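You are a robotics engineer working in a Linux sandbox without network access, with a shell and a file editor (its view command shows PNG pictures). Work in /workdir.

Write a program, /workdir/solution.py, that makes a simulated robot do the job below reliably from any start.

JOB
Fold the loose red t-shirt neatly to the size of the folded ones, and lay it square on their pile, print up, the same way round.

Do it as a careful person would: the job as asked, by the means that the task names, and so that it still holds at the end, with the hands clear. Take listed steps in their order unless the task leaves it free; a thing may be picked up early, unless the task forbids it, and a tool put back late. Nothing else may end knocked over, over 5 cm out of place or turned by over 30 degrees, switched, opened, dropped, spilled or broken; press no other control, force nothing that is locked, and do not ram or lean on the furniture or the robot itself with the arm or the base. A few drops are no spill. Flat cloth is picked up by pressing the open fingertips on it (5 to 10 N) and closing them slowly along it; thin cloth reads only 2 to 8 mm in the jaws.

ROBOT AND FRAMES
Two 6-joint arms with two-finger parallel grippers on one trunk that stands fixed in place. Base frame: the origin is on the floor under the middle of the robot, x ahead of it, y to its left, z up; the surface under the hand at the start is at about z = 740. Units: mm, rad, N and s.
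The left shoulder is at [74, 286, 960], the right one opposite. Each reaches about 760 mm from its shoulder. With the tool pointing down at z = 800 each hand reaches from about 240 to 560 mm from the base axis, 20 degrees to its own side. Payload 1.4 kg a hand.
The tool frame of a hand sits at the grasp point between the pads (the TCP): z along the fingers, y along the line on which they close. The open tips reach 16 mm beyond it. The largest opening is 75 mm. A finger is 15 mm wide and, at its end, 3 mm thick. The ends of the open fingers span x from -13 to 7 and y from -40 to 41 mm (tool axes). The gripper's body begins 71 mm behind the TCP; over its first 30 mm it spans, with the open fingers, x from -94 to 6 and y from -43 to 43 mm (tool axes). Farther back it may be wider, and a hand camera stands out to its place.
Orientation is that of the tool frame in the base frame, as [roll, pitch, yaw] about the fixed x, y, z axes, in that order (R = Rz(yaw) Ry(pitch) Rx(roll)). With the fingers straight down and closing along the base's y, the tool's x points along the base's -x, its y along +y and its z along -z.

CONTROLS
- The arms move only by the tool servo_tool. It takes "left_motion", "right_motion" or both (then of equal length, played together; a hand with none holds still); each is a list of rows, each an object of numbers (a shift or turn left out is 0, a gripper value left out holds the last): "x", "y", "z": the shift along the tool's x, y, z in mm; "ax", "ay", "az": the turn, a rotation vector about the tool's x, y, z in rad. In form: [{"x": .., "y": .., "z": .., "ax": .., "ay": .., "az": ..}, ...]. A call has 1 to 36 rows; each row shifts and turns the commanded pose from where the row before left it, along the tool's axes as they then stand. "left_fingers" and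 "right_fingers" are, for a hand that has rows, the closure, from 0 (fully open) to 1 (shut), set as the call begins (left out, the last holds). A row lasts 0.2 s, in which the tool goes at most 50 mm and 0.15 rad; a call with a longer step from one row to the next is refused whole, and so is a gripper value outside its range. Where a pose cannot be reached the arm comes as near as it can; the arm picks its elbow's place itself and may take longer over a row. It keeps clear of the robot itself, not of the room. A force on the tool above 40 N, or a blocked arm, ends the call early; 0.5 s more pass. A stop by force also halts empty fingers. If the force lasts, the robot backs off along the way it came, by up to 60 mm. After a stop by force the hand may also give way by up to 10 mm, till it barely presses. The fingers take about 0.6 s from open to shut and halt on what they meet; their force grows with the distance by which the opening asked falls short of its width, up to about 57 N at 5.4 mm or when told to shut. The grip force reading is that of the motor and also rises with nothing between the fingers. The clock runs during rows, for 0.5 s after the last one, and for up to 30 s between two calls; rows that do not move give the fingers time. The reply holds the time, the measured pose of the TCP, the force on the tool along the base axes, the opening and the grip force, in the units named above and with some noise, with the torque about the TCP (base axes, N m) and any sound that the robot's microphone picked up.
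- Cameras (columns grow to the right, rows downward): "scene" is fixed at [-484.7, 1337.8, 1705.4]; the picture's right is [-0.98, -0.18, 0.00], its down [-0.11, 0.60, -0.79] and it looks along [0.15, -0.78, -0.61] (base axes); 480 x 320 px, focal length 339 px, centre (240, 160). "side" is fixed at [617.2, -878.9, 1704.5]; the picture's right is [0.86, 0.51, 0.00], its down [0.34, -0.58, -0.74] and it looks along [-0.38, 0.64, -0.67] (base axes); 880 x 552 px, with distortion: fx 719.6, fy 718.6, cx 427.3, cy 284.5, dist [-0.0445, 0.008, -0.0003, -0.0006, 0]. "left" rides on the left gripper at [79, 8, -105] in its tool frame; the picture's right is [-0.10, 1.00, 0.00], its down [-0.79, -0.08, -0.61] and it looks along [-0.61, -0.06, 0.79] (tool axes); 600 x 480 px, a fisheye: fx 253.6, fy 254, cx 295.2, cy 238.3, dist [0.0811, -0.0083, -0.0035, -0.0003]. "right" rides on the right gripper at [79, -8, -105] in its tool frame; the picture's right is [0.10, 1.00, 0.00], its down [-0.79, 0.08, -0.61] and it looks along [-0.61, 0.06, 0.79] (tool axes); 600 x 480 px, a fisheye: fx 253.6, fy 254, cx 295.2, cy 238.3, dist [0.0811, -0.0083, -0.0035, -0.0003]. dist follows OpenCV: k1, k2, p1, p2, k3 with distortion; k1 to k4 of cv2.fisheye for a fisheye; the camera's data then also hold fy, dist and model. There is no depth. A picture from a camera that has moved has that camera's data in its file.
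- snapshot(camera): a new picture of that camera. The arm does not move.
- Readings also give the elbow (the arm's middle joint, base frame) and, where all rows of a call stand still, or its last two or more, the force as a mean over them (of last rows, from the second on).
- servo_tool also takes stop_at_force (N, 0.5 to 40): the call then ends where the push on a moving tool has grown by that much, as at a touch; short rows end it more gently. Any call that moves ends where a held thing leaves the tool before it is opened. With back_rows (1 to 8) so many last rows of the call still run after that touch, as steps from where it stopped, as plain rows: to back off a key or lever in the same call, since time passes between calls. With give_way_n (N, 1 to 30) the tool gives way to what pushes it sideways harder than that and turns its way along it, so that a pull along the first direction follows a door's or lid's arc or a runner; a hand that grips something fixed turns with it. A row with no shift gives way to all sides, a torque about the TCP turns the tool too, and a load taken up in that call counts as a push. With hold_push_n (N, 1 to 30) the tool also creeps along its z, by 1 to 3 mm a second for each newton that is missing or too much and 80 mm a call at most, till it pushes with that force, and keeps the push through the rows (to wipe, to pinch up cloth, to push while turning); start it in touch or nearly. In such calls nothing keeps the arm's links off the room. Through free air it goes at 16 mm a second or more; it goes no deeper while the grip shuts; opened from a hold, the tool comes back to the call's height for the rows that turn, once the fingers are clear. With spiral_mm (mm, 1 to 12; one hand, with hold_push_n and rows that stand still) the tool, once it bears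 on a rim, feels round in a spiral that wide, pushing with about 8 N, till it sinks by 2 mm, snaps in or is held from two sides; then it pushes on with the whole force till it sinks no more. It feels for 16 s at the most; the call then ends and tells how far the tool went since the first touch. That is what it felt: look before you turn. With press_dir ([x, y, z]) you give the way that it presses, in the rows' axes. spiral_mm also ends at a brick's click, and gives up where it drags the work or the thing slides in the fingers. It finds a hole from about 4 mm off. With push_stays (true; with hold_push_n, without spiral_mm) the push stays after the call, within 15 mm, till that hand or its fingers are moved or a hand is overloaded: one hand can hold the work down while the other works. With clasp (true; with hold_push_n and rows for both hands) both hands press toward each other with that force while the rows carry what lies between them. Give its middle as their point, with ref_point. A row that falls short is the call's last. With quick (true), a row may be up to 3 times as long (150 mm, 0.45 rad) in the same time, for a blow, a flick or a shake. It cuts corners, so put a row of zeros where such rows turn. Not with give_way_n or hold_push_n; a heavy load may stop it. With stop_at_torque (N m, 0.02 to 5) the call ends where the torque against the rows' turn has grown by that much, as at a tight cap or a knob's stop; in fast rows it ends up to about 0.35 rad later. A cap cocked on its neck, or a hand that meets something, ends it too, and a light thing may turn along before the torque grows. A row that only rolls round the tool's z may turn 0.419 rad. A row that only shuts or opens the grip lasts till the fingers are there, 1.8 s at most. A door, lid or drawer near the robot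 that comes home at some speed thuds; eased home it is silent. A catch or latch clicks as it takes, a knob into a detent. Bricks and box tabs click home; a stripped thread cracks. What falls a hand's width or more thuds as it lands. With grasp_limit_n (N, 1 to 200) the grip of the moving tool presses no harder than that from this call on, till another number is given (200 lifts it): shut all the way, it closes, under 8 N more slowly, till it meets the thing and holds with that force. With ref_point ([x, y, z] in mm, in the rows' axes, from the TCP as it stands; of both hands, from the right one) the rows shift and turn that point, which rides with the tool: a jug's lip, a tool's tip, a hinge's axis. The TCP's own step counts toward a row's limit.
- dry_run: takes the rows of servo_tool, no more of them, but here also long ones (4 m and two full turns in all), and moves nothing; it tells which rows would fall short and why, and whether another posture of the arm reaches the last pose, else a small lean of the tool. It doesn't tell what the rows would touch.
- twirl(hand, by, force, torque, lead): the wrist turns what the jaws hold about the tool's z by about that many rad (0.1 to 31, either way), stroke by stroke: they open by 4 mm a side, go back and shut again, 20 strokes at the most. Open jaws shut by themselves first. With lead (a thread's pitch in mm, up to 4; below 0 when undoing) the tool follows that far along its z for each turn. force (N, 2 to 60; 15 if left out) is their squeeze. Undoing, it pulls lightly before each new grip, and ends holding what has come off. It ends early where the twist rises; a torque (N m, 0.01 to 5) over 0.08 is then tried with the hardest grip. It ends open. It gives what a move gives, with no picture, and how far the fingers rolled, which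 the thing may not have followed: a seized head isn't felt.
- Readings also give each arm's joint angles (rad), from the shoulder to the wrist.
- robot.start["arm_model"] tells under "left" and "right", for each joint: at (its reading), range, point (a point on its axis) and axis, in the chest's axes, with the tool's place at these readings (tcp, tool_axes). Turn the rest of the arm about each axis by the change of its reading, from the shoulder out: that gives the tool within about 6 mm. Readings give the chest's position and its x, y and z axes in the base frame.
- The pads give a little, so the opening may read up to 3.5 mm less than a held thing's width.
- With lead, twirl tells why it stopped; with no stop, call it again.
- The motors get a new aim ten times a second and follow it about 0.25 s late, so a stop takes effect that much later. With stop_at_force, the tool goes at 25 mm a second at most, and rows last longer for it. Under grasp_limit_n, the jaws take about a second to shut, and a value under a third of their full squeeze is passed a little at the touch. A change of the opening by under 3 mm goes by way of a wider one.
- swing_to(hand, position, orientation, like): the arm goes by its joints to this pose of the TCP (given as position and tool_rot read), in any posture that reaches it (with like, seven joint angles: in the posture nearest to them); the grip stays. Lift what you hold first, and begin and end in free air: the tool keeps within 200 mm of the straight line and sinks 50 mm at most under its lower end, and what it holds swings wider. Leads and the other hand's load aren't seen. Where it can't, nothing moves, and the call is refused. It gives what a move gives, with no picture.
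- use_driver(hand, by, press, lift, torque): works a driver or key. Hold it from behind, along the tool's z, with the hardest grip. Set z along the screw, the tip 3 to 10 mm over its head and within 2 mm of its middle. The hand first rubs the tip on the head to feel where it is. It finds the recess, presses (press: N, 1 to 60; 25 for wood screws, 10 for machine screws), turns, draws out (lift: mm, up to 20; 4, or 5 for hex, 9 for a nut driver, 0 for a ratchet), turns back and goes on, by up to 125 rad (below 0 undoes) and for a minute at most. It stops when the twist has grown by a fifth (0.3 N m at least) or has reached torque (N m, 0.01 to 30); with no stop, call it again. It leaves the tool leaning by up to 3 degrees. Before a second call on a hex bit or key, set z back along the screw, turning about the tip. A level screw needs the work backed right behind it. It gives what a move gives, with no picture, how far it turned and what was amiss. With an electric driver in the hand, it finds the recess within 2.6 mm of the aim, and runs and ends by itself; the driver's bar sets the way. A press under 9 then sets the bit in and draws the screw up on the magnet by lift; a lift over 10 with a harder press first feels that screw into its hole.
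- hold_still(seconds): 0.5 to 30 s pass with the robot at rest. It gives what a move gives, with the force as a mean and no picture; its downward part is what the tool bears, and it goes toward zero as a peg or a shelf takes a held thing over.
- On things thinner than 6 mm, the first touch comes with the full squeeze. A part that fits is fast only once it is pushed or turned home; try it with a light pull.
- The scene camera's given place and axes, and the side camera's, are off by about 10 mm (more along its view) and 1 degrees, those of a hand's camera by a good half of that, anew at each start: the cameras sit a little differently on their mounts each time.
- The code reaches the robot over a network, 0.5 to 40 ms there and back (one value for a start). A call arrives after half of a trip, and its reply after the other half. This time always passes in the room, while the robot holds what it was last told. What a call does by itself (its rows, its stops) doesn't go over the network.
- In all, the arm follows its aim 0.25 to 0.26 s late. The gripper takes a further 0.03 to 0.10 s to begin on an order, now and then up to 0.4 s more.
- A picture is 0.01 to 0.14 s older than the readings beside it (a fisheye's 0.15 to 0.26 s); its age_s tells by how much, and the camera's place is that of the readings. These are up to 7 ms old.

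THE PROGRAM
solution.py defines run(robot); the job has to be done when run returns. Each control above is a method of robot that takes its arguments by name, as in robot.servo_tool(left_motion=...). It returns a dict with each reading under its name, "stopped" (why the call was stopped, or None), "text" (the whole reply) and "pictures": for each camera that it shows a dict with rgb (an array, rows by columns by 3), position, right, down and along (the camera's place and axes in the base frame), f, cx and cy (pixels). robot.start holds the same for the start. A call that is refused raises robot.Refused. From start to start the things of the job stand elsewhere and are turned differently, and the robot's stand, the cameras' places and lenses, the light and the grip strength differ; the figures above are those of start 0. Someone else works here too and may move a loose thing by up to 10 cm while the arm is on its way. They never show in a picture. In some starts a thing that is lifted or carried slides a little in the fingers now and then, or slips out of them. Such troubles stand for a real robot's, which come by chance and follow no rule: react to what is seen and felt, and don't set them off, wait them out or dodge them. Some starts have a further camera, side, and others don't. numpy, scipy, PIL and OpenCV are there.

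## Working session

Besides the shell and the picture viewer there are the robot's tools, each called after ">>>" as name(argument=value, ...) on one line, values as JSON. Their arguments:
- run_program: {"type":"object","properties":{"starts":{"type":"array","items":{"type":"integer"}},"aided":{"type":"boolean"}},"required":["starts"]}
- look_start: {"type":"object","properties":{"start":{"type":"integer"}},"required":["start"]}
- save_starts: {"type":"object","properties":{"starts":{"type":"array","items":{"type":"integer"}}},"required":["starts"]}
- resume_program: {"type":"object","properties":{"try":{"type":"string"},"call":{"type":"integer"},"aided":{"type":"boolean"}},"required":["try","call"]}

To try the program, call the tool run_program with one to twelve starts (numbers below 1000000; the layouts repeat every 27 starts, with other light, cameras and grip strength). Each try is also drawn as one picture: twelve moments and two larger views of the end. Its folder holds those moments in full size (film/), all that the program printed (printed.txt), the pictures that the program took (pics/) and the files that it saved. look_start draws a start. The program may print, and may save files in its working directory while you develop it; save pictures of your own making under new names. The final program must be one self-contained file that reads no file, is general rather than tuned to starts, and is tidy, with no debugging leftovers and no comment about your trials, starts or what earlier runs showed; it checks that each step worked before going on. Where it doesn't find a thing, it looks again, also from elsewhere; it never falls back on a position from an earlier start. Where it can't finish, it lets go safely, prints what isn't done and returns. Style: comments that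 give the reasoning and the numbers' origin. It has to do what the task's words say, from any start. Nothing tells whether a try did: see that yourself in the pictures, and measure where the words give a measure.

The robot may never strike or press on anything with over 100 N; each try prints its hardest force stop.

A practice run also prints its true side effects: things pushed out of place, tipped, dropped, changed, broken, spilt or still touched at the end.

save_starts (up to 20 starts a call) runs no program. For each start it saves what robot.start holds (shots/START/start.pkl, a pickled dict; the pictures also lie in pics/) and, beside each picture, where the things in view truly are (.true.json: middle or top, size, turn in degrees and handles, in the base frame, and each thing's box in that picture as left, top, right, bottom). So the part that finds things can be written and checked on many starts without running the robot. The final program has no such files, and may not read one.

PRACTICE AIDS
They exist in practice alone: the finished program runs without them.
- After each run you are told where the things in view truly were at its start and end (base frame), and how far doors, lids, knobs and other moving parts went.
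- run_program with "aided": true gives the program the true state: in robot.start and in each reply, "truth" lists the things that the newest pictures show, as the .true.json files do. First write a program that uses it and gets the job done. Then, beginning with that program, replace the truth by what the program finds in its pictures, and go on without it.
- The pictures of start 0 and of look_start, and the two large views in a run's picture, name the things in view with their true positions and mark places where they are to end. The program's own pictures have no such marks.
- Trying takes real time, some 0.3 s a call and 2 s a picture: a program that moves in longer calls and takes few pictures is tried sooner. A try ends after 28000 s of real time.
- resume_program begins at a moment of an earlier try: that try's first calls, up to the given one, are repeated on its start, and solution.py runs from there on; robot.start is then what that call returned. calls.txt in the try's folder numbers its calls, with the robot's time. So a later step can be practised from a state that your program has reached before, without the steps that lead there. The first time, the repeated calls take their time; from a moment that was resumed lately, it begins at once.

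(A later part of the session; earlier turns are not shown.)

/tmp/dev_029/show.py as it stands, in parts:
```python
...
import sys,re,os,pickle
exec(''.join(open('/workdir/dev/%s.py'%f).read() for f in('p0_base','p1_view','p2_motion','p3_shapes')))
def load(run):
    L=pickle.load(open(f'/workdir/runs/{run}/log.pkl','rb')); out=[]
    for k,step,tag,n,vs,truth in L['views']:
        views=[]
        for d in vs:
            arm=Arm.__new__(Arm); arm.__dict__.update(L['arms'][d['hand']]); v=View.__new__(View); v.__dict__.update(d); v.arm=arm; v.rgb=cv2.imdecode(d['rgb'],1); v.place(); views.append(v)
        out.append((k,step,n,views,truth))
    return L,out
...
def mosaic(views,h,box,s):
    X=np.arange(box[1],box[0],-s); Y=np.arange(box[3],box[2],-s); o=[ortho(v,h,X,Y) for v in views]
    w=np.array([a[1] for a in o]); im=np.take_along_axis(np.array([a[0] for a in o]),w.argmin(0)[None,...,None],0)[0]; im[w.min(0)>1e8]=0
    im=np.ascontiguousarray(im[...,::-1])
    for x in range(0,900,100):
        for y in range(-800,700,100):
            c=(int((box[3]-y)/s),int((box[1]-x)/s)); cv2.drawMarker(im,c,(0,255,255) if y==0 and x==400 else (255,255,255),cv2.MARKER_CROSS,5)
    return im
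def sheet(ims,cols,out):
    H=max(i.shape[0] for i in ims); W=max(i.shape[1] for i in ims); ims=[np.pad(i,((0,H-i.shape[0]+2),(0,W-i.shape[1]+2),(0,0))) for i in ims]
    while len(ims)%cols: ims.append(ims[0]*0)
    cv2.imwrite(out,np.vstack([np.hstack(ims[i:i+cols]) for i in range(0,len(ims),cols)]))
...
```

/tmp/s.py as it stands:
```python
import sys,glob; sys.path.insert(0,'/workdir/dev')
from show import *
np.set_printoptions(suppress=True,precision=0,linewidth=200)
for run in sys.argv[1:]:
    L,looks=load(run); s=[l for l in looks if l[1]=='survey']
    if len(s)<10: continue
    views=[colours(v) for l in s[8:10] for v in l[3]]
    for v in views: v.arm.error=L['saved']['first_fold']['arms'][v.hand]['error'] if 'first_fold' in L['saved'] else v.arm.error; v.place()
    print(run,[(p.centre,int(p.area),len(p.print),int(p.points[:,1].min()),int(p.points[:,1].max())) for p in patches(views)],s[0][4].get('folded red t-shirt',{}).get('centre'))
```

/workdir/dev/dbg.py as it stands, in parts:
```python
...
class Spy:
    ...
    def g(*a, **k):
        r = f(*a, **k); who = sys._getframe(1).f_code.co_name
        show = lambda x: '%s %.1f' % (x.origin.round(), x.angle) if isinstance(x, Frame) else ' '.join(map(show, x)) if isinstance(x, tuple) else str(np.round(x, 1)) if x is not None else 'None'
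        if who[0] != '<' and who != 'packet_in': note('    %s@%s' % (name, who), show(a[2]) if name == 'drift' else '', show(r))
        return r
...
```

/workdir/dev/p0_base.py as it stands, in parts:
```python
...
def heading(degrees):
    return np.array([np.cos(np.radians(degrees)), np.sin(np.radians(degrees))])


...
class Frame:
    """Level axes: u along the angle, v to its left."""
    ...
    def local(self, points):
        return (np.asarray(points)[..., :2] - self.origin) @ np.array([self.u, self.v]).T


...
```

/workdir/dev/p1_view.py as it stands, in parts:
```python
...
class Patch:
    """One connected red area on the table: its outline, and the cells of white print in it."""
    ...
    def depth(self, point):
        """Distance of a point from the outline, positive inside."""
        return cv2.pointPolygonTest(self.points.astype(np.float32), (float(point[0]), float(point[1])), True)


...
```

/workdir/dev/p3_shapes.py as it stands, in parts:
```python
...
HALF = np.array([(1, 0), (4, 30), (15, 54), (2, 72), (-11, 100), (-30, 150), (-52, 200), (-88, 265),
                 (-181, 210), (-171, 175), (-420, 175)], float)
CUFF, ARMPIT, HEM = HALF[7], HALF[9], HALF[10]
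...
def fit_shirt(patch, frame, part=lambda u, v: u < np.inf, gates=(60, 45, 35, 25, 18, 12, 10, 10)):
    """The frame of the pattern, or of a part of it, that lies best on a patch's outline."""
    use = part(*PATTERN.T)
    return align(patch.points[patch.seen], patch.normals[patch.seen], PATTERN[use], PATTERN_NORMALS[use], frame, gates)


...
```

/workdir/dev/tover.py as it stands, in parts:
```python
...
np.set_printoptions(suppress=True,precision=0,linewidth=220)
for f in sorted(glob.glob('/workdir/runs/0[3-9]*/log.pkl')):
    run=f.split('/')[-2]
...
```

```bash
cd /workdir; python3 dev/show.py a 4 2.2 'first_fold' 046_start23; grep -vE "^\s+(drift|straight)" runs/046_start23/trace.txt | cut -c1-210 | sed -n 1,90p
```

```text
layout 23 {}
== survey after call 0
  1 t=  2.1 r=   3 survey.look_from.travel | l n7 [332 289 345] off[-3 -1  0] F[-1 -1  0] g74.9 | r n7 [ 336 -290  339] off[ 1  0 -6] F[1 1 1] g74.9 
  4 t=  4.6 r=  12 survey.look_from.travel | l n7 [290 150 240] off[0 1 0] F[-2  0  1] g74.9 | r n7 [ 290 -152  242] off[ 0 -2  2] F[-1 -1  0] g74.9 
  7 t=  6.3 r=  18 survey.look_from.travel | l n3 [375 149 143] off[-5  0  3] F[-2  0  0] g74.9 | r n3 [ 375 -150  143] off[-5  0  3] F[-2 -1 -1] g74.9 
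 10 t=  9.2 r=  25 survey.look_from.travel | l n9 [536 149 114] off[-4 -1  4] F[-3  0  0] g74.9 | r n9 [ 537 -147  114] off[-3  3  4] F[-2 -2 -1] g74.9 
 13 t= 11.5 r=  32 survey.look_from.travel | l n6 [301 172  89] off[ 1  2 -1] F[1 0 1] g74.9 | r n6 [ 301 -171   90] off[ 1 -1  0] F[1 0 0] g74.9 
 16 t= 15.8 r=  42 survey.look_from.travel | l n16 [429 170 123] off[-1  0  2] F[-3  1  1] g74.9 | r n16 [ 428 -170  120] off[-2  0  0] F[-2  0  0] g74.9 
 19 t= 18.7 r=  49 survey.look_from.travel | l n9 [403 141  85] off[3 1 5] F[0 0 1] g74.9 | r n9 [ 403 -140   87] off[3 0 7] F[-1  0  0] g74.9 
 22 t= 20.8 r=  56 survey.look_from.travel | l n5 [472 191 275] off[ 2  1 -5] F[-3  0 -2] g74.9 | r n5 [ 469 -191  272] off[ 0  0 -7] F[-1  0 -1] g74.9 
 25 t= 22.5 r=  62 survey.look_from.travel | l n3 [384 218 301] off[ 3 -2  1] F[1 0 0] g74.9 | r n3 [ 385 -218  299] off[ 5  3 -1] F[1 0 2] g74.9 
 28 t= 24.2 r=  68 survey.look_from.travel | l n3 [340 290 345] off[5 0 0] F[2 0 0] g74.9 | r n3 [ 339 -289  344] off[ 4  1 -1] F[1 0 3] g74.9 
    calibrate@survey  [0.5 0.6 0.5 0.5 0.4 0.5 1.4 1.  0.5 0.6 0.6 0.5 0.6 0.4 0.6 0.5 0.5 0.5 0.5 0.6]
 31 t= 30.7 r=  90 survey.look_from.travel | l n5 [347 415 343] off[-3 -4 -2] F[-1 -1 -2] g74.9 | r n5 [ 349 -417  345] off[-1  3  0] F[-2  1 -2] g74.9 
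 34 t= 33.1 r=  97 survey.find_pile.look_down.travel | r n4 [ 447 -534  257] off[-6  0  3] F[-2  1  0] g74.9 
 36 t= 37.6 r= 104 survey.find_pile.look_down.travel | r n17 [ 434 -565  250] off[ 1  0 -5] F[ 2 -2  1] g74.9 
    packet_in@find_pile  [ 410. -533.] 5.1 [213.  180.2]
    side picture, call 38
    {'level': 5.5, 'pile': ([410.0, -533.0], 5.1), 'size': [213.0, 180.2], 'free': [-435.0, 255.0], 'front': 248.0, 'back': 842.0}
    TRUTH ('own_corners', [[400.0, 106.0, 756.0], [539.0, -194.0, 749.0], [653.0, -357.0, 743.0], [648.0, -65.0, 749.0]]) ('neck', [769.0, -117.0, 742.0]) ('top_z', 759.0) ('corners', [[439.0, -243.0, 752.0], [
== first_fold after call 38
  -- bring_near after call 38
    find_shirt@bring_near  [ 759. -108.] -4.9 531.0
    fit_shirt@bring_near  [ 763. -108.] -7.2 516.0
 39 t= 42.9 r= 115 bring_near.slide.approach.travel | l n20 [510  51  80] off[4 4 5] F[-3  2 -1] g15.6 | r n20 [ 667 -232   79] off[0 0 5] F[-2 -1  0] g15.6 
 42 t= 45.3 r= 122 bring_near.slide.touch.travel | l n6 [512  48  28] off[ 6  0 11] F[0 1 0] g15.6 | r n6 [ 667 -233   24] off[-1 -1  7] F[1 0 0] g15.6 
 43 t= 46.0 r= 126 bring_near.slide.touch.settle | l n1 [504  50   9] off[3 3 4] F[2 0 0] g15.6 | r n1 [ 668 -232   17] off[ 0 -1  9] F[-1  0  0] g15.6 
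 44 t= 46.8 r= 133 bring_near.slide.touch.settle | l n1 [504  49  11] off[2 4 3] F[-2  2  0] g15.6 | r n1 [ 669 -232   16] off[ 2 -1 11] F[1 0 0] g15.6 
 45 t= 48.9 r= 176 bring_near.slide.touch.stay.stay | l n8 [509  46   3] off[ 6  1 -5] F[-2  1  3] g15.6 | r n8 [ 677 -231    7] off[10  0  2] F[-2 -2  2] g15.6 
 46 t= 50.2 r= 229 bring_near.slide.wipe | l n3 [523  53   3] off[ 4 -8 -6] F[-5  2  4] g15.6 | r n3 [ 658 -235    6] off[29  5  0] F[0 0 5] g15.6 
 47 t= 51.6 r= 279 bring_near.slide.wipe | l n4 [559  76   3] off[  1 -11  -5] F[ 0 -1  4] g15.6 | r n4 [ 581 -245    2] off[28  3 -4] F[-1  0  3] g15.6 
 48 t= 53.1 r= 310 bring_near.slide.wipe | l n4 [607  84   6] off[  4 -10  -2] F[-3  1  2] g15.6 | r n4 [ 505 -229    1] off[28 -2 -4] F[ 2 -2  6] g15.6 
 49 t= 54.0 r= 327 bring_near.slide.lift_off | l n2 [598  91   9] off[ -4  -3 -21] F[0 0 0] g15.6 | r n2 [ 480 -230   10] off[  5  -3 -15] F[ 0  0 -1] g15.6 
 50 t= 56.5 r= 345 bring_near.slide.see.look_from.travel | l n9 [391 224 302] off[11  4  2] F[0 0 0] g15.6 | r n9 [ 384 -217  302] off[4 3 3] F[-2  0 -2] g15.6 
    fit_shirt@bring_near  [ 663. -217.] -54.9 336.0
  -- take_shoulder after call 52
    fit_shirt@take_shoulder  [ 648. -219.] -54.3 375.0
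 53 t= 59.6 r= 353 take_shoulder.pinch.approach.travel | r n9 [ 554 -240   86] off[ 2  7 11] F[-2  0  0] g29.6 
 55 t= 61.0 r= 358 take_shoulder.pinch.pinch.touch.travel | r n2 [ 564 -245   34] off[ 7  7 17] F[1 1 2] g29.6 
 56 t= 61.8 r= 359 take_shoulder.pinch.pinch.touch.settle | r n1 [ 555 -252   11] off[ 5  6 12] F[1 0 0] g29.6 
 57 t= 63.9 r= 384 take_shoulder.pinch.pinch.touch.stay.stay | r n8 [ 556 -252    0] off[6 6 1] F[-1  2  5] g29.6 
 58 t= 66.7 r= 445 take_shoulder.pinch.pinch.stay.stay | r n1 [ 559 -253    0] off[8 5 1] F[-3  0  6] g3.4 
 59 t= 67.4 r= 459 take_shoulder.pinch.pinch.lift_off | r n1 [ 557 -254    1] off[  7   4 -11] F[0 0 2] g3.4 
  -- open_hem after call 59
 60 t= 68.8 r= 477 open_hem | r n3 [ 551 -252   28] off[-6  1  0] F[-4 -1  1] g3.4 
 61 t= 72.3 r= 525 open_hem.touch.travel | l n15 [ 599 -110   29] off[ 7  5 12] F[-4  2  0] g29.6 
 62 t= 73.1 r= 536 open_hem.touch.settle | l n1 [ 598 -117   28] off[12  2 24] F[ 2 -1  1] g29.6 
 63 t= 73.8 r= 548 open_hem.touch.settle | l n1 [ 596 -117   14] off[14  1 22] F[ 3 -2  1] g29.6 
 64 t= 74.5 r= 562 open_hem.touch.settle | l n1 [ 596 -117   14] off[17  0 22] F[ 1 -2  2] g29.6 
 65 t= 76.7 r= 596 open_hem.touch.stay.stay | l n8 [ 598 -119   13] off[20 -2 21] F[-5  4  2] g29.6 
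 66 t= 79.2 r= 646 open_hem.wipe | l n9 [479 -52   6] off[ 48 -34  16] F[ 3 -5  5] g29.6 
 67 t= 82.0 r= 718 open_hem.wipe | l n11 [283 100   5] off[ 27 -14  17] F[0 0 0] g29.6 
 68 t= 82.9 r= 728 open_hem.lift_off | l n2 [274 110  39] off[18 -6  4] F[1 0 0] g29.6 
 69 t= 84.6 r= 751 open_hem | l n6 [441  26 236] off[ 2 -2  6] F[-2  2 -2] g29.6 | r n6 [ 550 -254    7] off[-7 -2 -5] F[2 0 1] g3.4 
    fit_shirt@open_hem  [ 459. -304.] -96.9 162.0
 71 t= 86.7 r= 785 open_hem | r n5 [ 549 -252   19] off[-8  0 -9] F[2 1 0] g3.4 
 72 t= 89.6 r= 826 open_hem.touch.travel | l n12 [352 104  25] off[ 4 -2  8] F[0 0 1] g29.6 
 73 t= 90.4 r= 838 open_hem.touch.settle | l n1 [348 106  15] off[ 4 -2  8] F[ 1 -1  0] g29.6 
 74 t= 92.5 r= 867 open_hem.touch.stay.stay | l n8 [348 105   4] off[ 4 -3 -3] F[-1  0  4] g29.6 
 75 t= 93.8 r= 886 open_hem.wipe | l n4 [373 127   5] off[ 7 -7 -1] F[ 0 -1  1] g29.6 
 76 t= 94.8 r= 903 open_hem.wipe | l n2 [395 150   3] off[  9 -13  -3] F[ 0 -2  3] g29.6 
 77 t= 95.7 r= 917 open_hem.lift_off | l n2 [386 164  33] off[1 1 0] F[1 0 0] g29.6 
 78 t= 98.5 r= 952 open_hem | l n11 [658  33 236] off[ 1 -2  6] F[-3  2  0] g29.6 | r n11 [ 552 -253   14] off[-4 -1  2] F[-4  0  0] g3.4 
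    fit_shirt@open_hem  [ 657. -298.] -96.9 0.0
 80 t=100.5 r= 977 open_hem | r n5 [ 548 -252   19] off[-8  0 -9] F[2 0 0] g3.4 
 81 t=102.9 r= 999 open_hem.touch.travel | l n9 [394 -80  27] off[ 5 -3 10] F[0 0 1] g29.6 
 82 t=103.6 r=1005 open_hem.touch.settle | l n1 [389 -75  10] off[4 0 5] F[-1  1  0] g29.6 
 83 t=104.3 r=1014 open_hem.touch.settle | l n1 [388 -75  10] off[4 1 2] F[-2  1  0] g29.6 
 84 t=106.4 r=1038 open_hem.touch.stay.stay | l n8 [388 -76   7] off[ 3  0 -1] F[-2  2  4] g29.6 
 85 t=108.6 r=1074 open_hem.wipe | l n8 [490  20   8] off[  3 -21   0] F[-1 -2  1] g29.6 
 86 t=110.9 r=1123 open_hem.wipe | l n9 [585 178   3] off[-2 -6 -4] F[-2  0  2] g29.6 
 87 t=111.8 r=1135 open_hem.lift_off | l n2 [577 182  27] off[-9 -2 -6] F[-1  0 -1] g29.6 
 88 t=114.2 r=1165 open_hem | l n9 [669  37 244] off[11  2 14] F[-3  3 -1] g29.6 | r n9 [ 553 -253   14] off[-3 -1  2] F[-3  1  0] g3.0 
    fit_shirt@open_hem  [ 576. -279.] -111.0 117.0
    TROUBLE the hem does not open
 90 t=115.4 r=1180 let_go.stay.stay | l n1 [669  37 245] off[11  2 15] F[-3  2 -1] g29.6 
 91 t=116.1 r=1187 let_go | r n1 [ 554 -252   14] off[-3  0  2] F[-2 -1  0] g3.0 
 92 t=117.0 r=1196 let_go.stay.stay | r n1 [ 554 -253   13] off[-3 -1  1] F[-1  0  0] g30.0 
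 93 t=118.0 r=1207 let_go | l n2 [664 103 228] off[ 7 -2 -1] F[1 0 0] g29.6 
 94 t=119.4 r=1219 let_go | r n4 [ 547 -323  117] off[ -9   0 -13] F[-2  0 -1] g30.0 
 95 t=121.8 r=1222 see.look_from.travel | l n9 [392 217 310] off[12 -3 10] F[1 1 1] g29.6 | r n9 [ 380 -223  298] off[ 0 -3 -2] F[2 0 1] g30.0 
  -- bring_near after call 97
    find_shirt@bring_near  [665. -57.] 351.8 300.0
    TROUBLE the shirt does not lie spread out with its print up
 98 t=123.2 r=1227 let_go.stay.stay | l n1 [392 217 309] off[12 -3 10] F[2 0 1] g29.6 
 99 t=123.9 r=1228 let_go.stay.stay | r n1 [ 379 -222  297] off[-1 -2 -3] F[ 1 -1  2] g30.0 
100 t=124.8 r=1229 let_go | r n2 [ 378 -290  296] off[-2  0 -3] F[ 0 -1  1] g30.0 
101 t=125.8 r=1230 let_go | l n2 [390 287 308] off[10 -3  9] F[ 0 -1 -1] g29.6 
102 t=126.8 r=1232 see.look_from.travel | l n2 [383 219 311] off[ 4 -1 11] F[-1  0 -1] g29.6 | r n2 [ 375 -222  296] off[-5 -2 -4] F[1 0 1] g30.0 
  -- bring_near after call 104
```

View /workdir/view/a.png

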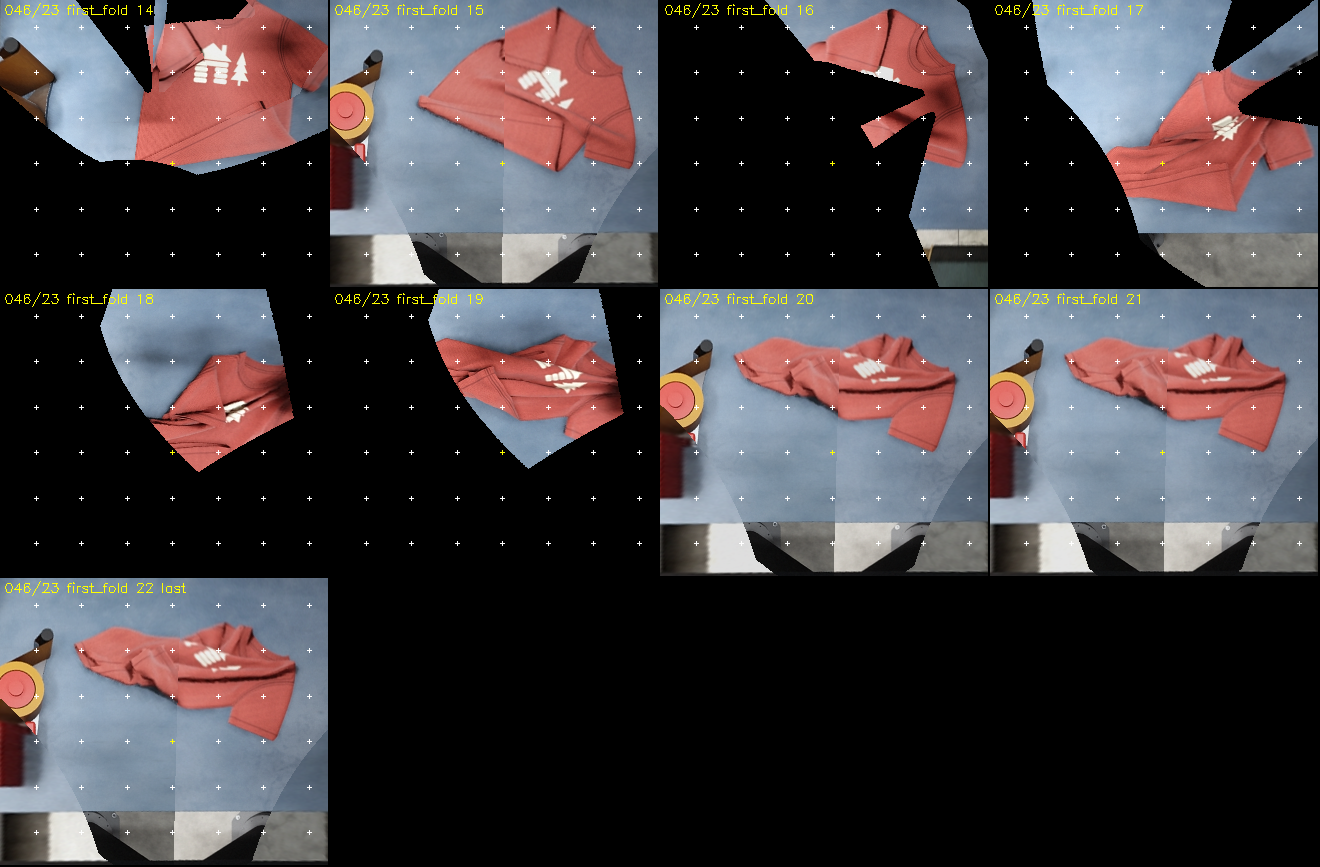

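```bash
cd /workdir; cat > dev/tslide.py <<'E'
# tslide.py regex : the shirt before the shoulder is taken
import sys,glob,re; sys.path.insert(0,'/workdir/dev')
from show import *
ims=[]
for f in sorted(glob.glob('/workdir/runs/0[3-9]*/log.pkl')):
    run=f.split('/')[-2]
    if not re.search(sys.argv[1],run): continue
    L,looks=load(run); S=L['saved']
    if 'take_shoulder' not in S: continue
    n=S['take_shoulder']['n']; ls=[l for l in looks if l[2]<=n and len(l[3])==2]
    if not ls: continue
    im=mosaic(ls[-1][3],6,(230,780,-380,320),2.8); cv2.putText(im,run[:3]+'/'+run[9:],(4,14),0,0.45,(0,255,255),1); ims.append(im)
sheet(ims,5,'/workdir/view/a.png')
E
python3 dev/tslide.py '^046|^037|start(50|77)'; ls runs | grep -E 'start(23|50|77)$'
```

```text
010_start23
022_start50
028_start23
029_start77
046_start23
```

View /workdir/view/a.png

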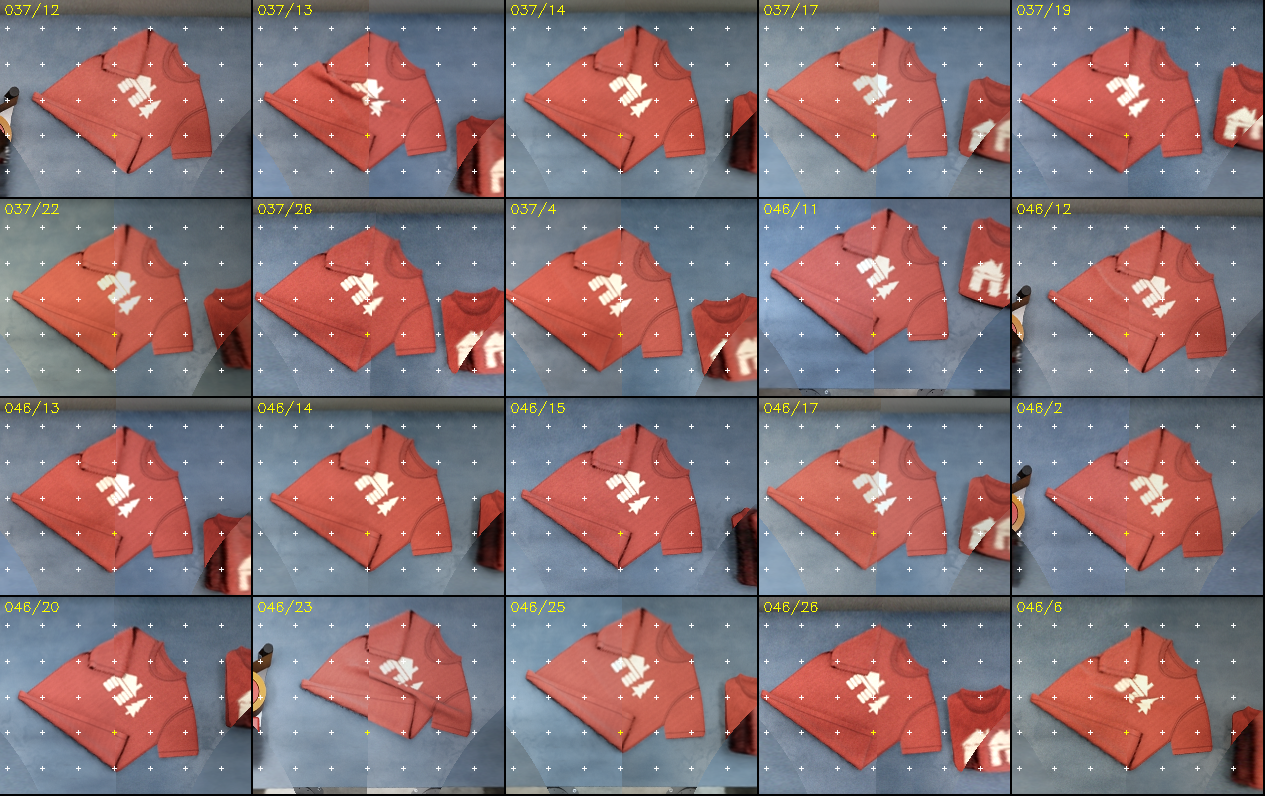

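```bash
cd /workdir; for r in 022_start50 028_start23 029_start77; do echo == $r; grep -nE "fit_shirt|find_shirt|TROUBLE|FAILED|wipe" runs/$r/trace.txt | head -22 | cut -c1-190; done; python3 dev/lay.py | head -40
```

```text
== 022_start50
20:    TROUBLE the shirt does not lie spread out with its print up
32: 54 t= 54.0 r= 172 bring_near.slide.wipe | l n2 [475  62   2] off[ 1 -7 -4] F[-2 -1  3] g16.1 | r n2 [ 634 -240    5] off[21  4  1] F[3 2 3] g15.4 
33: 55 t= 55.4 r= 194 bring_near.slide.wipe | l n4 [511 103   1] off[ -5 -11  -5] F[-1 -3  7] g16.1 | r n4 [ 570 -234    2] off[26  0 -2] F[4 0 4] g15.4 
34: 56 t= 57.0 r= 221 bring_near.slide.wipe | l n5 [572 138   2] off[-4 -9 -3] F[-4  0  3] g16.4 | r n5 [ 496 -196   14] off[31 -1 10] F[ 4 -1  9] g15.4 
38:    TROUBLE the shirt does not lie spread out with its print up
45:    TROUBLE the shirt does not lie spread out with its print up
== 028_start23
15:    TROUBLE a move was cut short: out of reach
23:    TROUBLE a move was cut short: out of reach
31:    TROUBLE a move was cut short: out of reach
== 029_start77
29: 45 t= 51.3 r= 217 bring_near.slide.wipe | l n3 [524  58   3] off[ 2 -8 -1] F[-3  1  2] g15.7 | r n3 [ 656 -232    7] off[29  2  2] F[5 1 2] g15.7 
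30: 46 t= 52.7 r= 252 bring_near.slide.wipe | l n4 [561  85   3] off[  2 -13   0] F[ 1 -3  6] g15.7 | r n4 [ 577 -232    2] off[25  1 -1] F[2 0 2] g15.7 
31: 47 t= 54.1 r= 280 bring_near.slide.wipe | l n4 [607 108   6] off[ 5 -8  2] F[-1  0  0] g15.7 | r n4 [ 510 -209    4] off[29 -3  0] F[ 3 -2  7] g15.7 
53: 68 t= 82.0 r= 564 open_hem.wipe | l n7 [397 -19   7] off[ 22 -14  15] F[0 0 1] g29.6 
54: 69 t= 84.2 r= 579 open_hem.wipe | l n8 [306  82   5] off[ 29 -23  14] F[ 4 -5  5] g29.6 
105:124 t=146.0 r= 924 turn_strip.slide.wipe | l n4 [513 117   3] off[-11 -10 -14] F[-2 -1  6] g16.2 | r n4 [ 579 -115    7] off[26 10 -9] F[3 1 4] g15.7 
106:125 t=147.9 r= 935 turn_strip.slide.wipe | l n6 [572 118   6] off[ -5  -6 -11] F[0 0 2] g16.5 | r n6 [ 471 -118    5] off[ 27   5 -11] F[3 0 5] g15.7 
107:126 t=149.6 r= 945 turn_strip.slide.wipe | l n6 [603  62   9] off[ 3  0 -8] F[1 0 3] g16.2 | r n6 [373 -53   6] off[ 25   7 -10] F[ 2 -2  5] g15.7 
0 neck [601  24] 13 Lhem [154  95] Rhem [ 230 -236] cuffL [432  79] [430 206] pile [400.0, -462.0] -73.0 gun [355.0, 385.0] side
1 neck [672  46] 2 Lhem [246 202] Rhem [ 258 -138] cuffL [517 133] [539 258] pile [442.0, -420.0] -97.0 gun [406.0, 435.0] side
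2 neck [ 650 -153] -25 Lhem [341 179] Rhem [ 197 -129] cuffL [551  -5] [627  96] pile [389.0, -515.0] -81.0 gun [406.0, 335.0] side
3 neck [647   0] -29 Lhem [361 352] Rhem [197  54] cuffL [558 154] [641 250] pile [434.0, -334.0] -98.0 gun [406.0, 485.0] side
4 neck [649  78] -17 Lhem [298 364] Rhem [198  40] cuffL [531 211] [593 322] pile [390.0, -307.0] -80.0 gun [405.0, 535.0] side
5 neck [691  38] -6 Lhem [293 254] Rhem [255 -84] cuffL [551 147] [591 267] pile [459.0, -414.0] -74.0 gun [0, 0] side
6 neck [590 -37] -7 Lhem [194 182] Rhem [ 153 -155] cuffL [451  73] [491 193] pile [350.0, -386.0] -93.0 gun [406.0, 435.0] side
7 neck [566 -78] -17 Lhem [213 205] Rhem [ 115 -121] cuffL [447  54] [508 165] pile [399.0, -470.0] -94.0 gun [356.0, 385.0] side
8 neck [624 140] -6 Lhem [223 350] Rhem [189  12] cuffL [482 246] [520 367] pile [364.0, -326.0] -91.0 gun [405.0, 535.0] side
9 neck [591  68] 0 Lhem [171 238] Rhem [ 171 -102] cuffL [439 160] [465 284] pile [426.0, -397.0] -85.0 gun [356.0, 435.0] side
10 neck [700 -25] 4 Lhem [269 113] Rhem [ 294 -226] cuffL [542  55] [558 181] pile [394.0, -468.0] -80.0 gun [406.0, 385.0] side
11 neck [722  11] -17 Lhem [373 299] Rhem [271 -25] cuffL [605 145] [667 255] pile [0, 0] None gun [455.0, 486.0] side
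12 neck [ 611 -126] -26 Lhem [307 211] Rhem [159 -95] cuffL [514  23] [592 124] pile [317.0, -488.0] -91.0 gun [356.0, 335.0] side
13 neck [621 103] 6 Lhem [186 228] Rhem [ 222 -111] cuffL [461 178] [473 304] pile [338.0, -342.0] -90.0 gun [356.0, 485.0] side
14 neck [631  94] 13 Lhem [184 166] Rhem [ 260 -166] cuffL [463 149] [460 276] pile [396.0, -399.0] -95.0 gun [356.0, 435.0] side
15 neck [629  55] 4 Lhem [198 193] Rhem [ 223 -146] cuffL [471 135] [488 261] pile [362.0, -412.0] -84.0 gun [406.0, 435.0] side
16 neck [678  95] -19 Lhem [334 390] Rhem [225  68] cuffL [563 231] [627 340] pile [427.0, -305.0] -96.0 gun [405.0, 535.0] side
17 neck [621  -5] -22 Lhem [294 309] Rhem [168  -7] cuffL [514 137] [584 243] pile [432.0, -341.0] -102.0 gun [356.0, 485.0] side
18 neck [656  71] 12 Lhem [209 150] Rhem [ 280 -183] cuffL [488 129] [487 256] pile [478.0, -382.0] -98.0 gun [405.0, 435.0] side
19 neck [660  46] -20 Lhem [324 350] Rhem [207  30] cuffL [549 185] [616 292] pile [467.0, -352.0] -101.0 gun [406.0, 485.0] side
20 neck [645  42] -6 Lhem [244 253] Rhem [210 -86] cuffL [503 148] [541 269] pile [513.0, -401.0] -90.0 gun [405.0, 435.0] side
21 neck [601  62] -6 Lhem [201 274] Rhem [166 -64] cuffL [459 169] [498 290] pile [362.0, -294.0] -78.0 gun [405.0, 535.0] side
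22 neck [603  75] -9 Lhem [216 310] Rhem [161 -25] cuffL [468 191] [513 309] pile [425.0, -365.0] -74.0 gun [406.0, 485.0] side
23 neck [ 769 -117] -8 Lhem [377 111] Rhem [ 329 -226] cuffL [631  -4] [675 115] pile [412.0, -532.0] -85.0 gun [456.0, 335.0] side
24 neck [644  77] -7 Lhem [248 297] Rhem [207 -41] cuffL [505 187] [545 307] pile [444.0, -360.0] -74.0 gun [455.0, 486.0] side
25 neck [695  86] -2 Lhem [281 269] Rhem [270 -71] cuffL [546 182] [576 306] pile [441.0, -385.0] -90.0 gun [456.0, 485.0] side
26 neck [629  97] -20 Lhem [291 399] Rhem [176  79] cuffL [517 235] [583 343] pile [405.0, -317.0] -85.0 gun [0, 0] side
```

```bash
cd /workdir; for r in runs/046_* runs/037_*; do echo "$r $(grep -E "fit_shirt@(bring_near|take_sh|open_hem)|find_shirt" $r/trace.txt | sed -E 's/ +/ /g; s/fit_shirt@//; s/find_shirt@/F/' | tr '\n' '|' | cut -c1-330)"; done
```

```text
runs/046_start11  Fbring_near [719. 16.] 343.9 600.0| bring_near [722. 16.] 342.6 534.0| bring_near [ 659. -140.] -57.0 621.0| take_shoulder [ 654. -140.] -56.1 423.0| open_hem [ 661. -121.] -54.5 510.0|
runs/046_start12  Fbring_near [ 608. -124.] 334.8 642.0| bring_near [ 610. -124.] 334.0 528.0| bring_near [ 610. -200.] -54.7 603.0| take_shoulder [ 603. -199.] -53.4 411.0| open_hem [ 615. -176.] -52.1 507.0|
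runs/046_start13  Fbring_near [622. 90.] 6.5 519.0| bring_near [625. 106.] 6.1 444.0| bring_near [ 611. -133.] -53.4 630.0| take_shoulder [ 609. -133.] -52.5 423.0| open_hem [ 617. -103.] -50.0 513.0|
runs/046_start14  Fbring_near [631. 93.] 14.6 570.0| bring_near [634. 94.] 12.9 507.0| bring_near [ 616. -150.] -53.3 630.0| take_shoulder [ 614. -149.] -52.4 423.0| open_hem [ 628. -120.] -51.6 498.0|
runs/046_start15  Fbring_near [502. 181.] 76.2 516.0| bring_near [508. 182.] 74.8 252.0| Fbring_near [630. 54.] 5.3 582.0| bring_near [631. 54.] 4.0 624.0| bring_near [ 617. -149.] -55.0 630.0| take_shoulder [ 614. -148.] -53.8 420.0| open_hem [ 619. -122.] -52.5 462.0|
runs/046_start17  Fbring_near [620. -13.] 339.2 603.0| bring_near [623. -14.] 338.0 579.0| bring_near [ 614. -131.] -56.0 618.0| take_shoulder [ 610. -130.] -54.8 417.0| open_hem [ 615. -125.] -58.6 315.0|
runs/046_start2  Fbring_near [ 647. -148.] 337.3 585.0| bring_near [ 649. -149.] 335.9 525.0| bring_near [ 610. -195.] -55.8 618.0| take_shoulder [ 604. -196.] -55.2 417.0| open_hem [ 617. -175.] -51.5 486.0|
runs/046_start20  Fbring_near [645. 46.] -3.8 516.0| bring_near [648. 46.] -5.9 480.0| bring_near [ 607. -157.] -55.2 627.0| take_shoulder [ 604. -156.] -54.1 420.0| open_hem [ 594. -167.] -59.3 438.0|
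runs/046_start23  Fbring_near [ 759. -108.] -4.9 531.0| bring_near [ 763. -108.] -7.2 516.0| bring_near [ 663. -217.] -54.9 336.0| take_shoulder [ 648. -219.] -54.3 375.0| open_hem [ 459. -304.] -96.9 162.0| open_hem [ 657. -298.] -96.9 0.0| open_hem [ 576. -279.] -111.0 117.0| Fbring_near [665. -57.] 351.8 300.0| Fbring_near [688. 126.] 73.8 27
runs/046_start25  Fbring_near [692. 91.] 0.4 558.0| bring_near [696. 91.] -1.4 504.0| bring_near [ 660. -160.] -55.4 621.0| take_shoulder [ 654. -160.] -54.7 417.0| open_hem [ 664. -139.] -53.2 504.0|
runs/046_start26  Fbring_near [628. 100.] 341.0 564.0| bring_near [631. 99.] 339.7 594.0| bring_near [ 616. -109.] -54.1 612.0| take_shoulder [ 613. -109.] -53.0 423.0| open_hem [624. -73.] -51.2 501.0|
runs/046_start6  Fbring_near [591. -41.] -5.9 648.0| bring_near [594. -41.] -7.4 507.0| bring_near [ 615. -153.] -53.2 561.0| take_shoulder [ 610. -150.] -51.1 417.0| open_hem [ 621. -123.] -48.7 498.0|
runs/037_start12  Fbring_near [ 608. -124.] 334.9 639.0| bring_near [ 610. -125.] 334.0 522.0| bring_near [ 611. -195.] -55.2 621.0| take_shoulder [ 606. -195.] -54.4 423.0| open_hem [ 618. -166.] -50.5 489.0|
runs/037_start13  Fbring_near [621. 94.] 6.4 456.0| Fbring_near [625. 97.] 5.4 735.0| bring_near [625. 98.] 5.5 624.0| bring_near [ 622. -123.] -51.4 483.0| take_shoulder [ 615. -112.] -46.7 411.0| open_hem [620. -94.] -49.3 504.0|
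runs/037_start14  Fbring_near [631. 93.] 14.9 567.0| bring_near [634. 95.] 12.9 486.0| bring_near [ 616. -153.] -53.9 630.0| take_shoulder [ 615. -152.] -53.0 423.0| open_hem [ 626. -125.] -51.1 507.0|
runs/037_start17  Fbring_near [621. -12.] 339.2 594.0| bring_near [623. -13.] 338.1 597.0| bring_near [ 615. -131.] -55.7 621.0| take_shoulder [ 611. -130.] -54.6 420.0| open_hem [ 624. -126.] -56.7 312.0|
runs/037_start19  Fbring_near [661. 45.] -18.7 603.0| bring_near [664. 43.] -21.0 546.0| bring_near [ 617. -128.] -53.7 618.0| take_shoulder [ 614. -127.] -52.6 420.0| open_hem [ 620. -106.] -52.1 495.0|
runs/037_start22  Fbring_near [603. 69.] -7.8 657.0| bring_near [607. 68.] -10.0 504.0| bring_near [ 621. -137.] -53.8 627.0| take_shoulder [ 618. -136.] -52.7 423.0| open_hem [ 625. -112.] -52.5 402.0|
runs/037_start26  Fbring_near [627. 101.] -15.5 543.0| bring_near [631. 99.] -20.3 597.0| bring_near [ 618. -109.] -53.8 588.0| take_shoulder [ 615. -109.] -52.7 420.0| open_hem [615. -86.] -53.0 456.0|
runs/037_start4  Fbring_near [649. 71.] 343.4 600.0| bring_near [651. 70.] 342.3 552.0| bring_near [612. -97.] -55.6 618.0| take_shoulder [608. -97.] -54.5 420.0| open_hem [613. -79.] -54.3 456.0|
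runs/037_start6  Fbring_near [591. -40.] -5.9 654.0| bring_near [593. -40.] -7.2 522.0| Fbring_near [780. -92.] 329.3 456.0| Fbring_near [480. -14.] 180.3 534.0| bring_near [483. -21.] 182.0 264.0| Fbring_near [479. -15.] 180.2 516.0| bring_near [480. -32.] 182.5 267.0|
```

```bash
cd /workdir; cat > dev/tflap.py <<'E'
import sys,glob,re; sys.path.insert(0,'/workdir/dev')
from show import *
np.set_printoptions(suppress=True,precision=0,linewidth=220)
def P(x): p=Patch.__new__(Patch); p.__dict__.update(x[1]); return p
OUT=np.vstack([HALF, HALF[:0:-1] * [1, -1]]).astype(np.float32)
def outside(patch,f):
    return 3*sum(cv2.pointPolygonTest(OUT,tuple(map(float,p)),True)<-15 for p in f.local(patch.points[patch.seen]))
for f in sorted(glob.glob('/workdir/runs/0[3-9]*/log.pkl')):
    run=f.split('/')[-2]; S=pickle.load(open(f,'rb'))['saved']
    if 'take_shoulder' not in S or 'first_fold' not in S: continue
    a=P(S['first_fold']['job']['patch']); b=P(S['take_shoulder']['job']['patch']); fb=Frame(*S['take_shoulder']['job']['shirt'][1:])
    fits=[fit_shirt(a,Frame(a.centre - heading(angle) * HEM[0] * 0.45, angle)) for angle in range(0,360,20)]
    T=S['first_fold']['truth'].get('red t-shirt'); neck=np.array(T['neck'][:2])
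    good=[(m,outside(a,g)) for g,m in fits if np.linalg.norm(g.origin-neck)<30]; bad=[(m,outside(a,g)) for g,m in fits if np.linalg.norm(g.origin-neck)>=30]
    fa=max((x for x in fits if np.linalg.norm(x[0].origin-neck)<30),key=lambda x:x[1])[0]
    fa,_=fit_shirt(a,fa,lambda u, v: (u > -300) & (v < 60), (40, 30, 20, 14, 10, 10))
    c=lambda p,f:-p.depth(f(HEM[0],-HEM[1]))
    print(run,'good',max(good),'bad',max(bad),'badnet',max(m-o for m,o in bad),'missing %.0f %.0f  %+.0f'%(c(a,fa),c(b,fb),c(b,fb)-c(a,fa)))
E
python3 dev/tflap.py
```

```text
030_start27 good (np.float64(510.0), 0) bad (np.float64(507.0), 120) badnet 387.0 missing 101 106  +4
030_start29 good (np.float64(585.0), 0) bad (np.float64(465.0), 0) badnet 465.0 missing 108 108  -0
030_start46 good (np.float64(705.0), 0) bad (np.float64(585.0), 0) badnet 585.0 missing 105 105  -0
031_start29 good (np.float64(621.0), 0) bad (np.float64(483.0), 0) badnet 483.0 missing 109 108  -1
031_start35 good (np.float64(588.0), 12) bad (np.float64(450.0), 102) badnet 348.0 missing 105 103  -2
031_start40 good (np.float64(453.0), 0) bad (np.float64(405.0), 30) badnet 375.0 missing 103 106  +4
031_start45 good (np.float64(585.0), 0) bad (np.float64(432.0), 78) badnet 354.0 missing 104 108  +4
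031_start46 good (np.float64(687.0), 0) bad (np.float64(588.0), 0) badnet 588.0 missing 105 105  +0
033_start28 good (np.float64(579.0), 0) bad (np.float64(453.0), 75) badnet 447.0 missing 106 107  +1
033_start30 good (np.float64(600.0), 0) bad (np.float64(477.0), 84) badnet 393.0 missing 105 106  +2
033_start32 good (np.float64(564.0), 0) bad (np.float64(420.0), 114) badnet 333.0 missing 106 107  +1
033_start34 good (np.float64(621.0), 0) bad (np.float64(462.0), 81) badnet 435.0 missing 105 107  +2
033_start38 good (np.float64(615.0), 0) bad (np.float64(450.0), 108) badnet 444.0 missing 106 105  -1
033_start40 good (np.float64(459.0), 0) bad (np.float64(426.0), 144) badnet 336.0 missing 101 106  +5
033_start44 good (np.float64(585.0), 0) bad (np.float64(534.0), 0) badnet 534.0 missing 107 107  +1
033_start51 good (np.float64(567.0), 0) bad (np.float64(444.0), 99) badnet 345.0 missing 105 106  +1
037_start12 good (np.float64(639.0), 0) bad (np.float64(444.0), 81) badnet 363.0 missing 105 107  +1
037_start13 good (np.float64(456.0), 0) bad (np.float64(393.0), 111) badnet 345.0 missing 100 108  +7
037_start14 good (np.float64(567.0), 12) bad (np.float64(441.0), 123) badnet 318.0 missing 105 107  +3
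037_start17 good (np.float64(594.0), 0) bad (np.float64(525.0), 0) badnet 525.0 missing 106 106  -0
037_start19 good (np.float64(603.0), 0) bad (np.float64(567.0), 0) badnet 567.0 missing 103 105  +1
037_start22 good (np.float64(657.0), 12) bad (np.float64(438.0), 153) badnet 333.0 missing 105 103  -2
037_start26 good (np.float64(543.0), 51) bad (np.float64(489.0), 111) badnet 468.0 missing 104 105  +0
037_start4 good (np.float64(600.0), 0) bad (np.float64(501.0), 150) badnet 423.0 missing 105 105  -0
046_start11 good (np.float64(600.0), 0) bad (np.float64(468.0), 69) badnet 456.0 missing 108 106  -2
046_start12 good (np.float64(642.0), 0) bad (np.float64(456.0), 75) badnet 381.0 missing 105 109  +3
046_start13 good (np.float64(519.0), 0) bad (np.float64(480.0), 135) badnet 345.0 missing 102 105  +3
046_start14 good (np.float64(570.0), 9) bad (np.float64(432.0), 135) badnet 297.0 missing 105 107  +2
046_start15 good (np.float64(477.0), 0) bad (np.float64(516.0), 102) badnet 414.0 missing 104 106  +2
046_start17 good (np.float64(603.0), 0) bad (np.float64(528.0), 0) badnet 528.0 missing 106 105  -1
046_start2 good (np.float64(585.0), 0) bad (np.float64(540.0), 0) badnet 540.0 missing 107 108  +1
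046_start20 good (np.float64(516.0), 0) bad (np.float64(456.0), 81) badnet 399.0 missing 104 107  +3
046_start23 good (np.float64(531.0), 0) bad (np.float64(480.0), 42) badnet 438.0 missing 110 156  +47
046_start25 good (np.float64(558.0), 0) bad (np.float64(471.0), 0) badnet 471.0 missing 107 107  +1
046_start26 good (np.float64(564.0), 0) bad (np.float64(498.0), 111) badnet 444.0 missing 105 105  -0
046_start6 good (np.float64(648.0), 0) bad (np.float64(435.0), 129) badnet 339.0 missing 104 107  +3
```

```bash
cd /workdir; grep -nE "turn_over|TROUBLE" runs/046_start20/trace.txt | cut -c1-260; cat runs/046_start20/printed.txt | head; echo; for r in runs/046_* runs/037_*; do echo "$r $(grep -E " turn_over \|" $r/trace.txt | sed -n 2p | cut -c18-200)"; done; grep -n "" runs/046_start20/calls.txt | sed -n 76,90p | cut -c1-200
```

```text
68:  -- turn_over after call 76
69: 77 t= 90.9 r= 788 turn_over | l n2 [281 119  55] off[-2  1 -5] F[0 0 0] g5.2 | r n2 [ 498 -186   47] off[-11   2 -11] F[ 0  0 -1] g3.2 
70: 78 t= 94.2 r= 845 turn_over | l n13 [234 183 343] off[  9  -6 -27] F[-1 -1  0] g4.8 | r n13 [ 259 -182  347] off[ 34   8 -22] F[-1  0  1] g3.2 stopped in row 13 (right hand): the force on the tool passed its limit at 40 N (the readings are from after the s
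71:    TROUBLE a move was cut short: stopped in row 13 (right hand): the force on the tool passed its limit at 40 N (the readings are from after the stop); the commanded pose is now the measured one
72: 79 t= 98.4 r= 905 turn_over | l n18 [609 186  20] off[-1 -4  7] F[ 2 -1 -1] g4.8 | r n18 [ 611 -188   19] off[1 1 7] F[-3 -1  1] g3.2 
73: 80 t= 99.1 r= 918 turn_over.settle | l n1 [613 188  14] off[ 2 -5 11] F[-2  0  0] g4.8 | r n1 [ 613 -188   10] off[3 3 8] F[2 2 1] g3.2 
74: 81 t=100.1 r= 932 turn_over.stay.stay | l n1 [612 189  11] off[ 1 -4  9] F[0 0 0] g26.0 | r n1 [ 614 -189    9] off[5 2 8] F[-1  1  4] g26.4 
75: 82 t=102.4 r= 949 turn_over.see.look_from.travel | l n9 [385 223 296] off[ 5  2 -3] F[1 0 0] g26.0 | r n9 [ 385 -220  294] off[ 5  0 -4] F[ 1 -1  1] g26.4 
76:    fit_shirt@turn_over  [ 543. -208.] -93.7 708.0
the shirt measures 215 x 199 mm on a pile of 224 x 191 mm, is turned by -1 degrees and reaches 10 mm beyond the pile

runs/046_start11 4 turn_over | l n13 [263 206 369] off[ 2 -4 -3] F[ 1  1 -1] g3.4 | r n13 [ 262 -161  369] off[ 1  6 -2] F[1 0 1] g3.4 
runs/046_start12 1 turn_over | l n14 [227 186 369] off[ 2 -4 -3] F[ 0  0 -1] g3.4 | r n14 [ 223 -184  367] off[-2  5 -4] F[1 0 1] g3.4 
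runs/046_start13 1 turn_over | l n13 [228 198 369] off[ 2 -5 -3] F[0 0 0] g3.2 | r n13 [ 224 -175  367] off[-1  1 -5] F[ 1  0 -2] g3.5 
runs/046_start14 3 turn_over | l n13 [224 187 368] off[-1 -4 -4] F[ 1  0 -1] g3.6 | r n13 [ 225 -189  364] off[ 0  2 -8] F[0 0 0] g3.5 
runs/046_start15 6 turn_over | l n13 [224 190 368] off[-1 -1 -3] F[ 1  0 -2] g3.4 | r n13 [ 221 -185  367] off[-5  6 -5] F[ 1 -1  1] g3.6 
runs/046_start17 1 turn_over | l n13 [228 204 366] off[-1 -6 -5] F[ 1  0 -2] g4.2 | r n13 [ 220 -159  364] off[-4  6 -8] F[ 0  0 -1] g3.4 
runs/046_start2 4 turn_over | l n13 [227 182 369] off[ 1 -4 -2] F[ 0  1 -1] g3.5 | r n13 [ 225 -184  366] off[ 0  1 -5] F[ 1  0 -2] g3.5 
runs/046_start20 5 turn_over | l n13 [234 183 343] off[  9  -6 -27] F[-1 -1  0] g4.8 | r n13 [ 259 -182  347] off[ 34   8 -22] F[-1  0  1] g3.2 stopped in row 13 (right hand): the force on the tool pa
runs/046_start23 
runs/046_start25 6 turn_over | l n13 [262 185 368] off[-1 -3 -4] F[0 0 1] g3.4 | r n13 [ 260 -183  370] off[-2  4 -2] F[1 0 0] g3.4 
runs/046_start26 4 turn_over | l n13 [226 225 368] off[ 1 -5 -3] F[ 1  0 -1] g4.2 | r n13 [ 223 -146  366] off[-4  7 -5] F[1 0 0] g3.5 
runs/046_start6 1 turn_over | l n13 [226 185 371] off[ 2 -3 -1] F[ 0  0 -1] g3.1 | r n13 [ 223 -189  366] off[-3  0 -5] F[2 0 0] g3.5 
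runs/037_start12 6 turn_over | l n13 [227 186 371] off[ 2 -3 -1] F[1 0 0] g3.4 | r n13 [ 222 -187  370] off[-3  2 -1] F[1 1 0] g3.4 
runs/037_start13 7 turn_over | l n13 [226 199 367] off[ 0 -3 -5] F[0 1 0] g3.5 | r n13 [ 222 -174  366] off[-3  2 -6] F[ 0 -1 -1] g3.5 
runs/037_start14 6 turn_over | l n13 [225 187 368] off[ 0 -3 -3] F[ 1  1 -2] g3.4 | r n13 [ 226 -185  368] off[ 0  4 -4] F[0 1 0] g3.5 
runs/037_start17 2 turn_over | l n13 [228 201 367] off[ 0 -6 -4] F[0 0 0] g3.4 | r n13 [ 220 -157  366] off[-5  7 -6] F[1 0 1] g3.4 
runs/037_start19 0 turn_over | l n13 [227 200 370] off[ 2 -6 -2] F[ 0  0 -3] g3.1 | r n13 [ 222 -167  371] off[-4  6 -1] F[0 0 1] g3.4 
runs/037_start22 3 turn_over | l n13 [224 193 368] off[-1 -5 -4] F[ 0  0 -2] g3.4 | r n13 [ 223 -176  365] off[-2  5 -7] F[ 1 -1  0] g3.4 
runs/037_start26 9 turn_over | l n13 [226 226 368] off[ 1 -4 -4] F[ 1  0 -1] g3.1 | r n13 [ 224 -146  368] off[-2  6 -2] F[1 0 1] g3.5 
runs/037_start4 2 turn_over | l n13 [226 236 370] off[ 1 -5 -1] F[ 1  0 -1] g3.5 | r n13 [ 224 -128  374] off[-1  8  3] F[1 0 2] g2.7 
runs/037_start6 
76:76 90.0 s servo_tool
77:77 90.9 s servo_tool
78:78 94.2 s servo_tool
79:79 98.4 s servo_tool
80:80 99.1 s servo_tool
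81:81 100.1 s servo_tool
82:82 102.4 s servo_tool
83:83 102.9 s snapshot
84:84 102.9 s snapshot
85:85 103.0 s snapshot
86:86 105.1 s servo_tool
87:87 105.5 s snapshot
88:88 105.5 s snapshot
89:89 106.6 s servo_tool
90:90 107.3 s servo_tool
```

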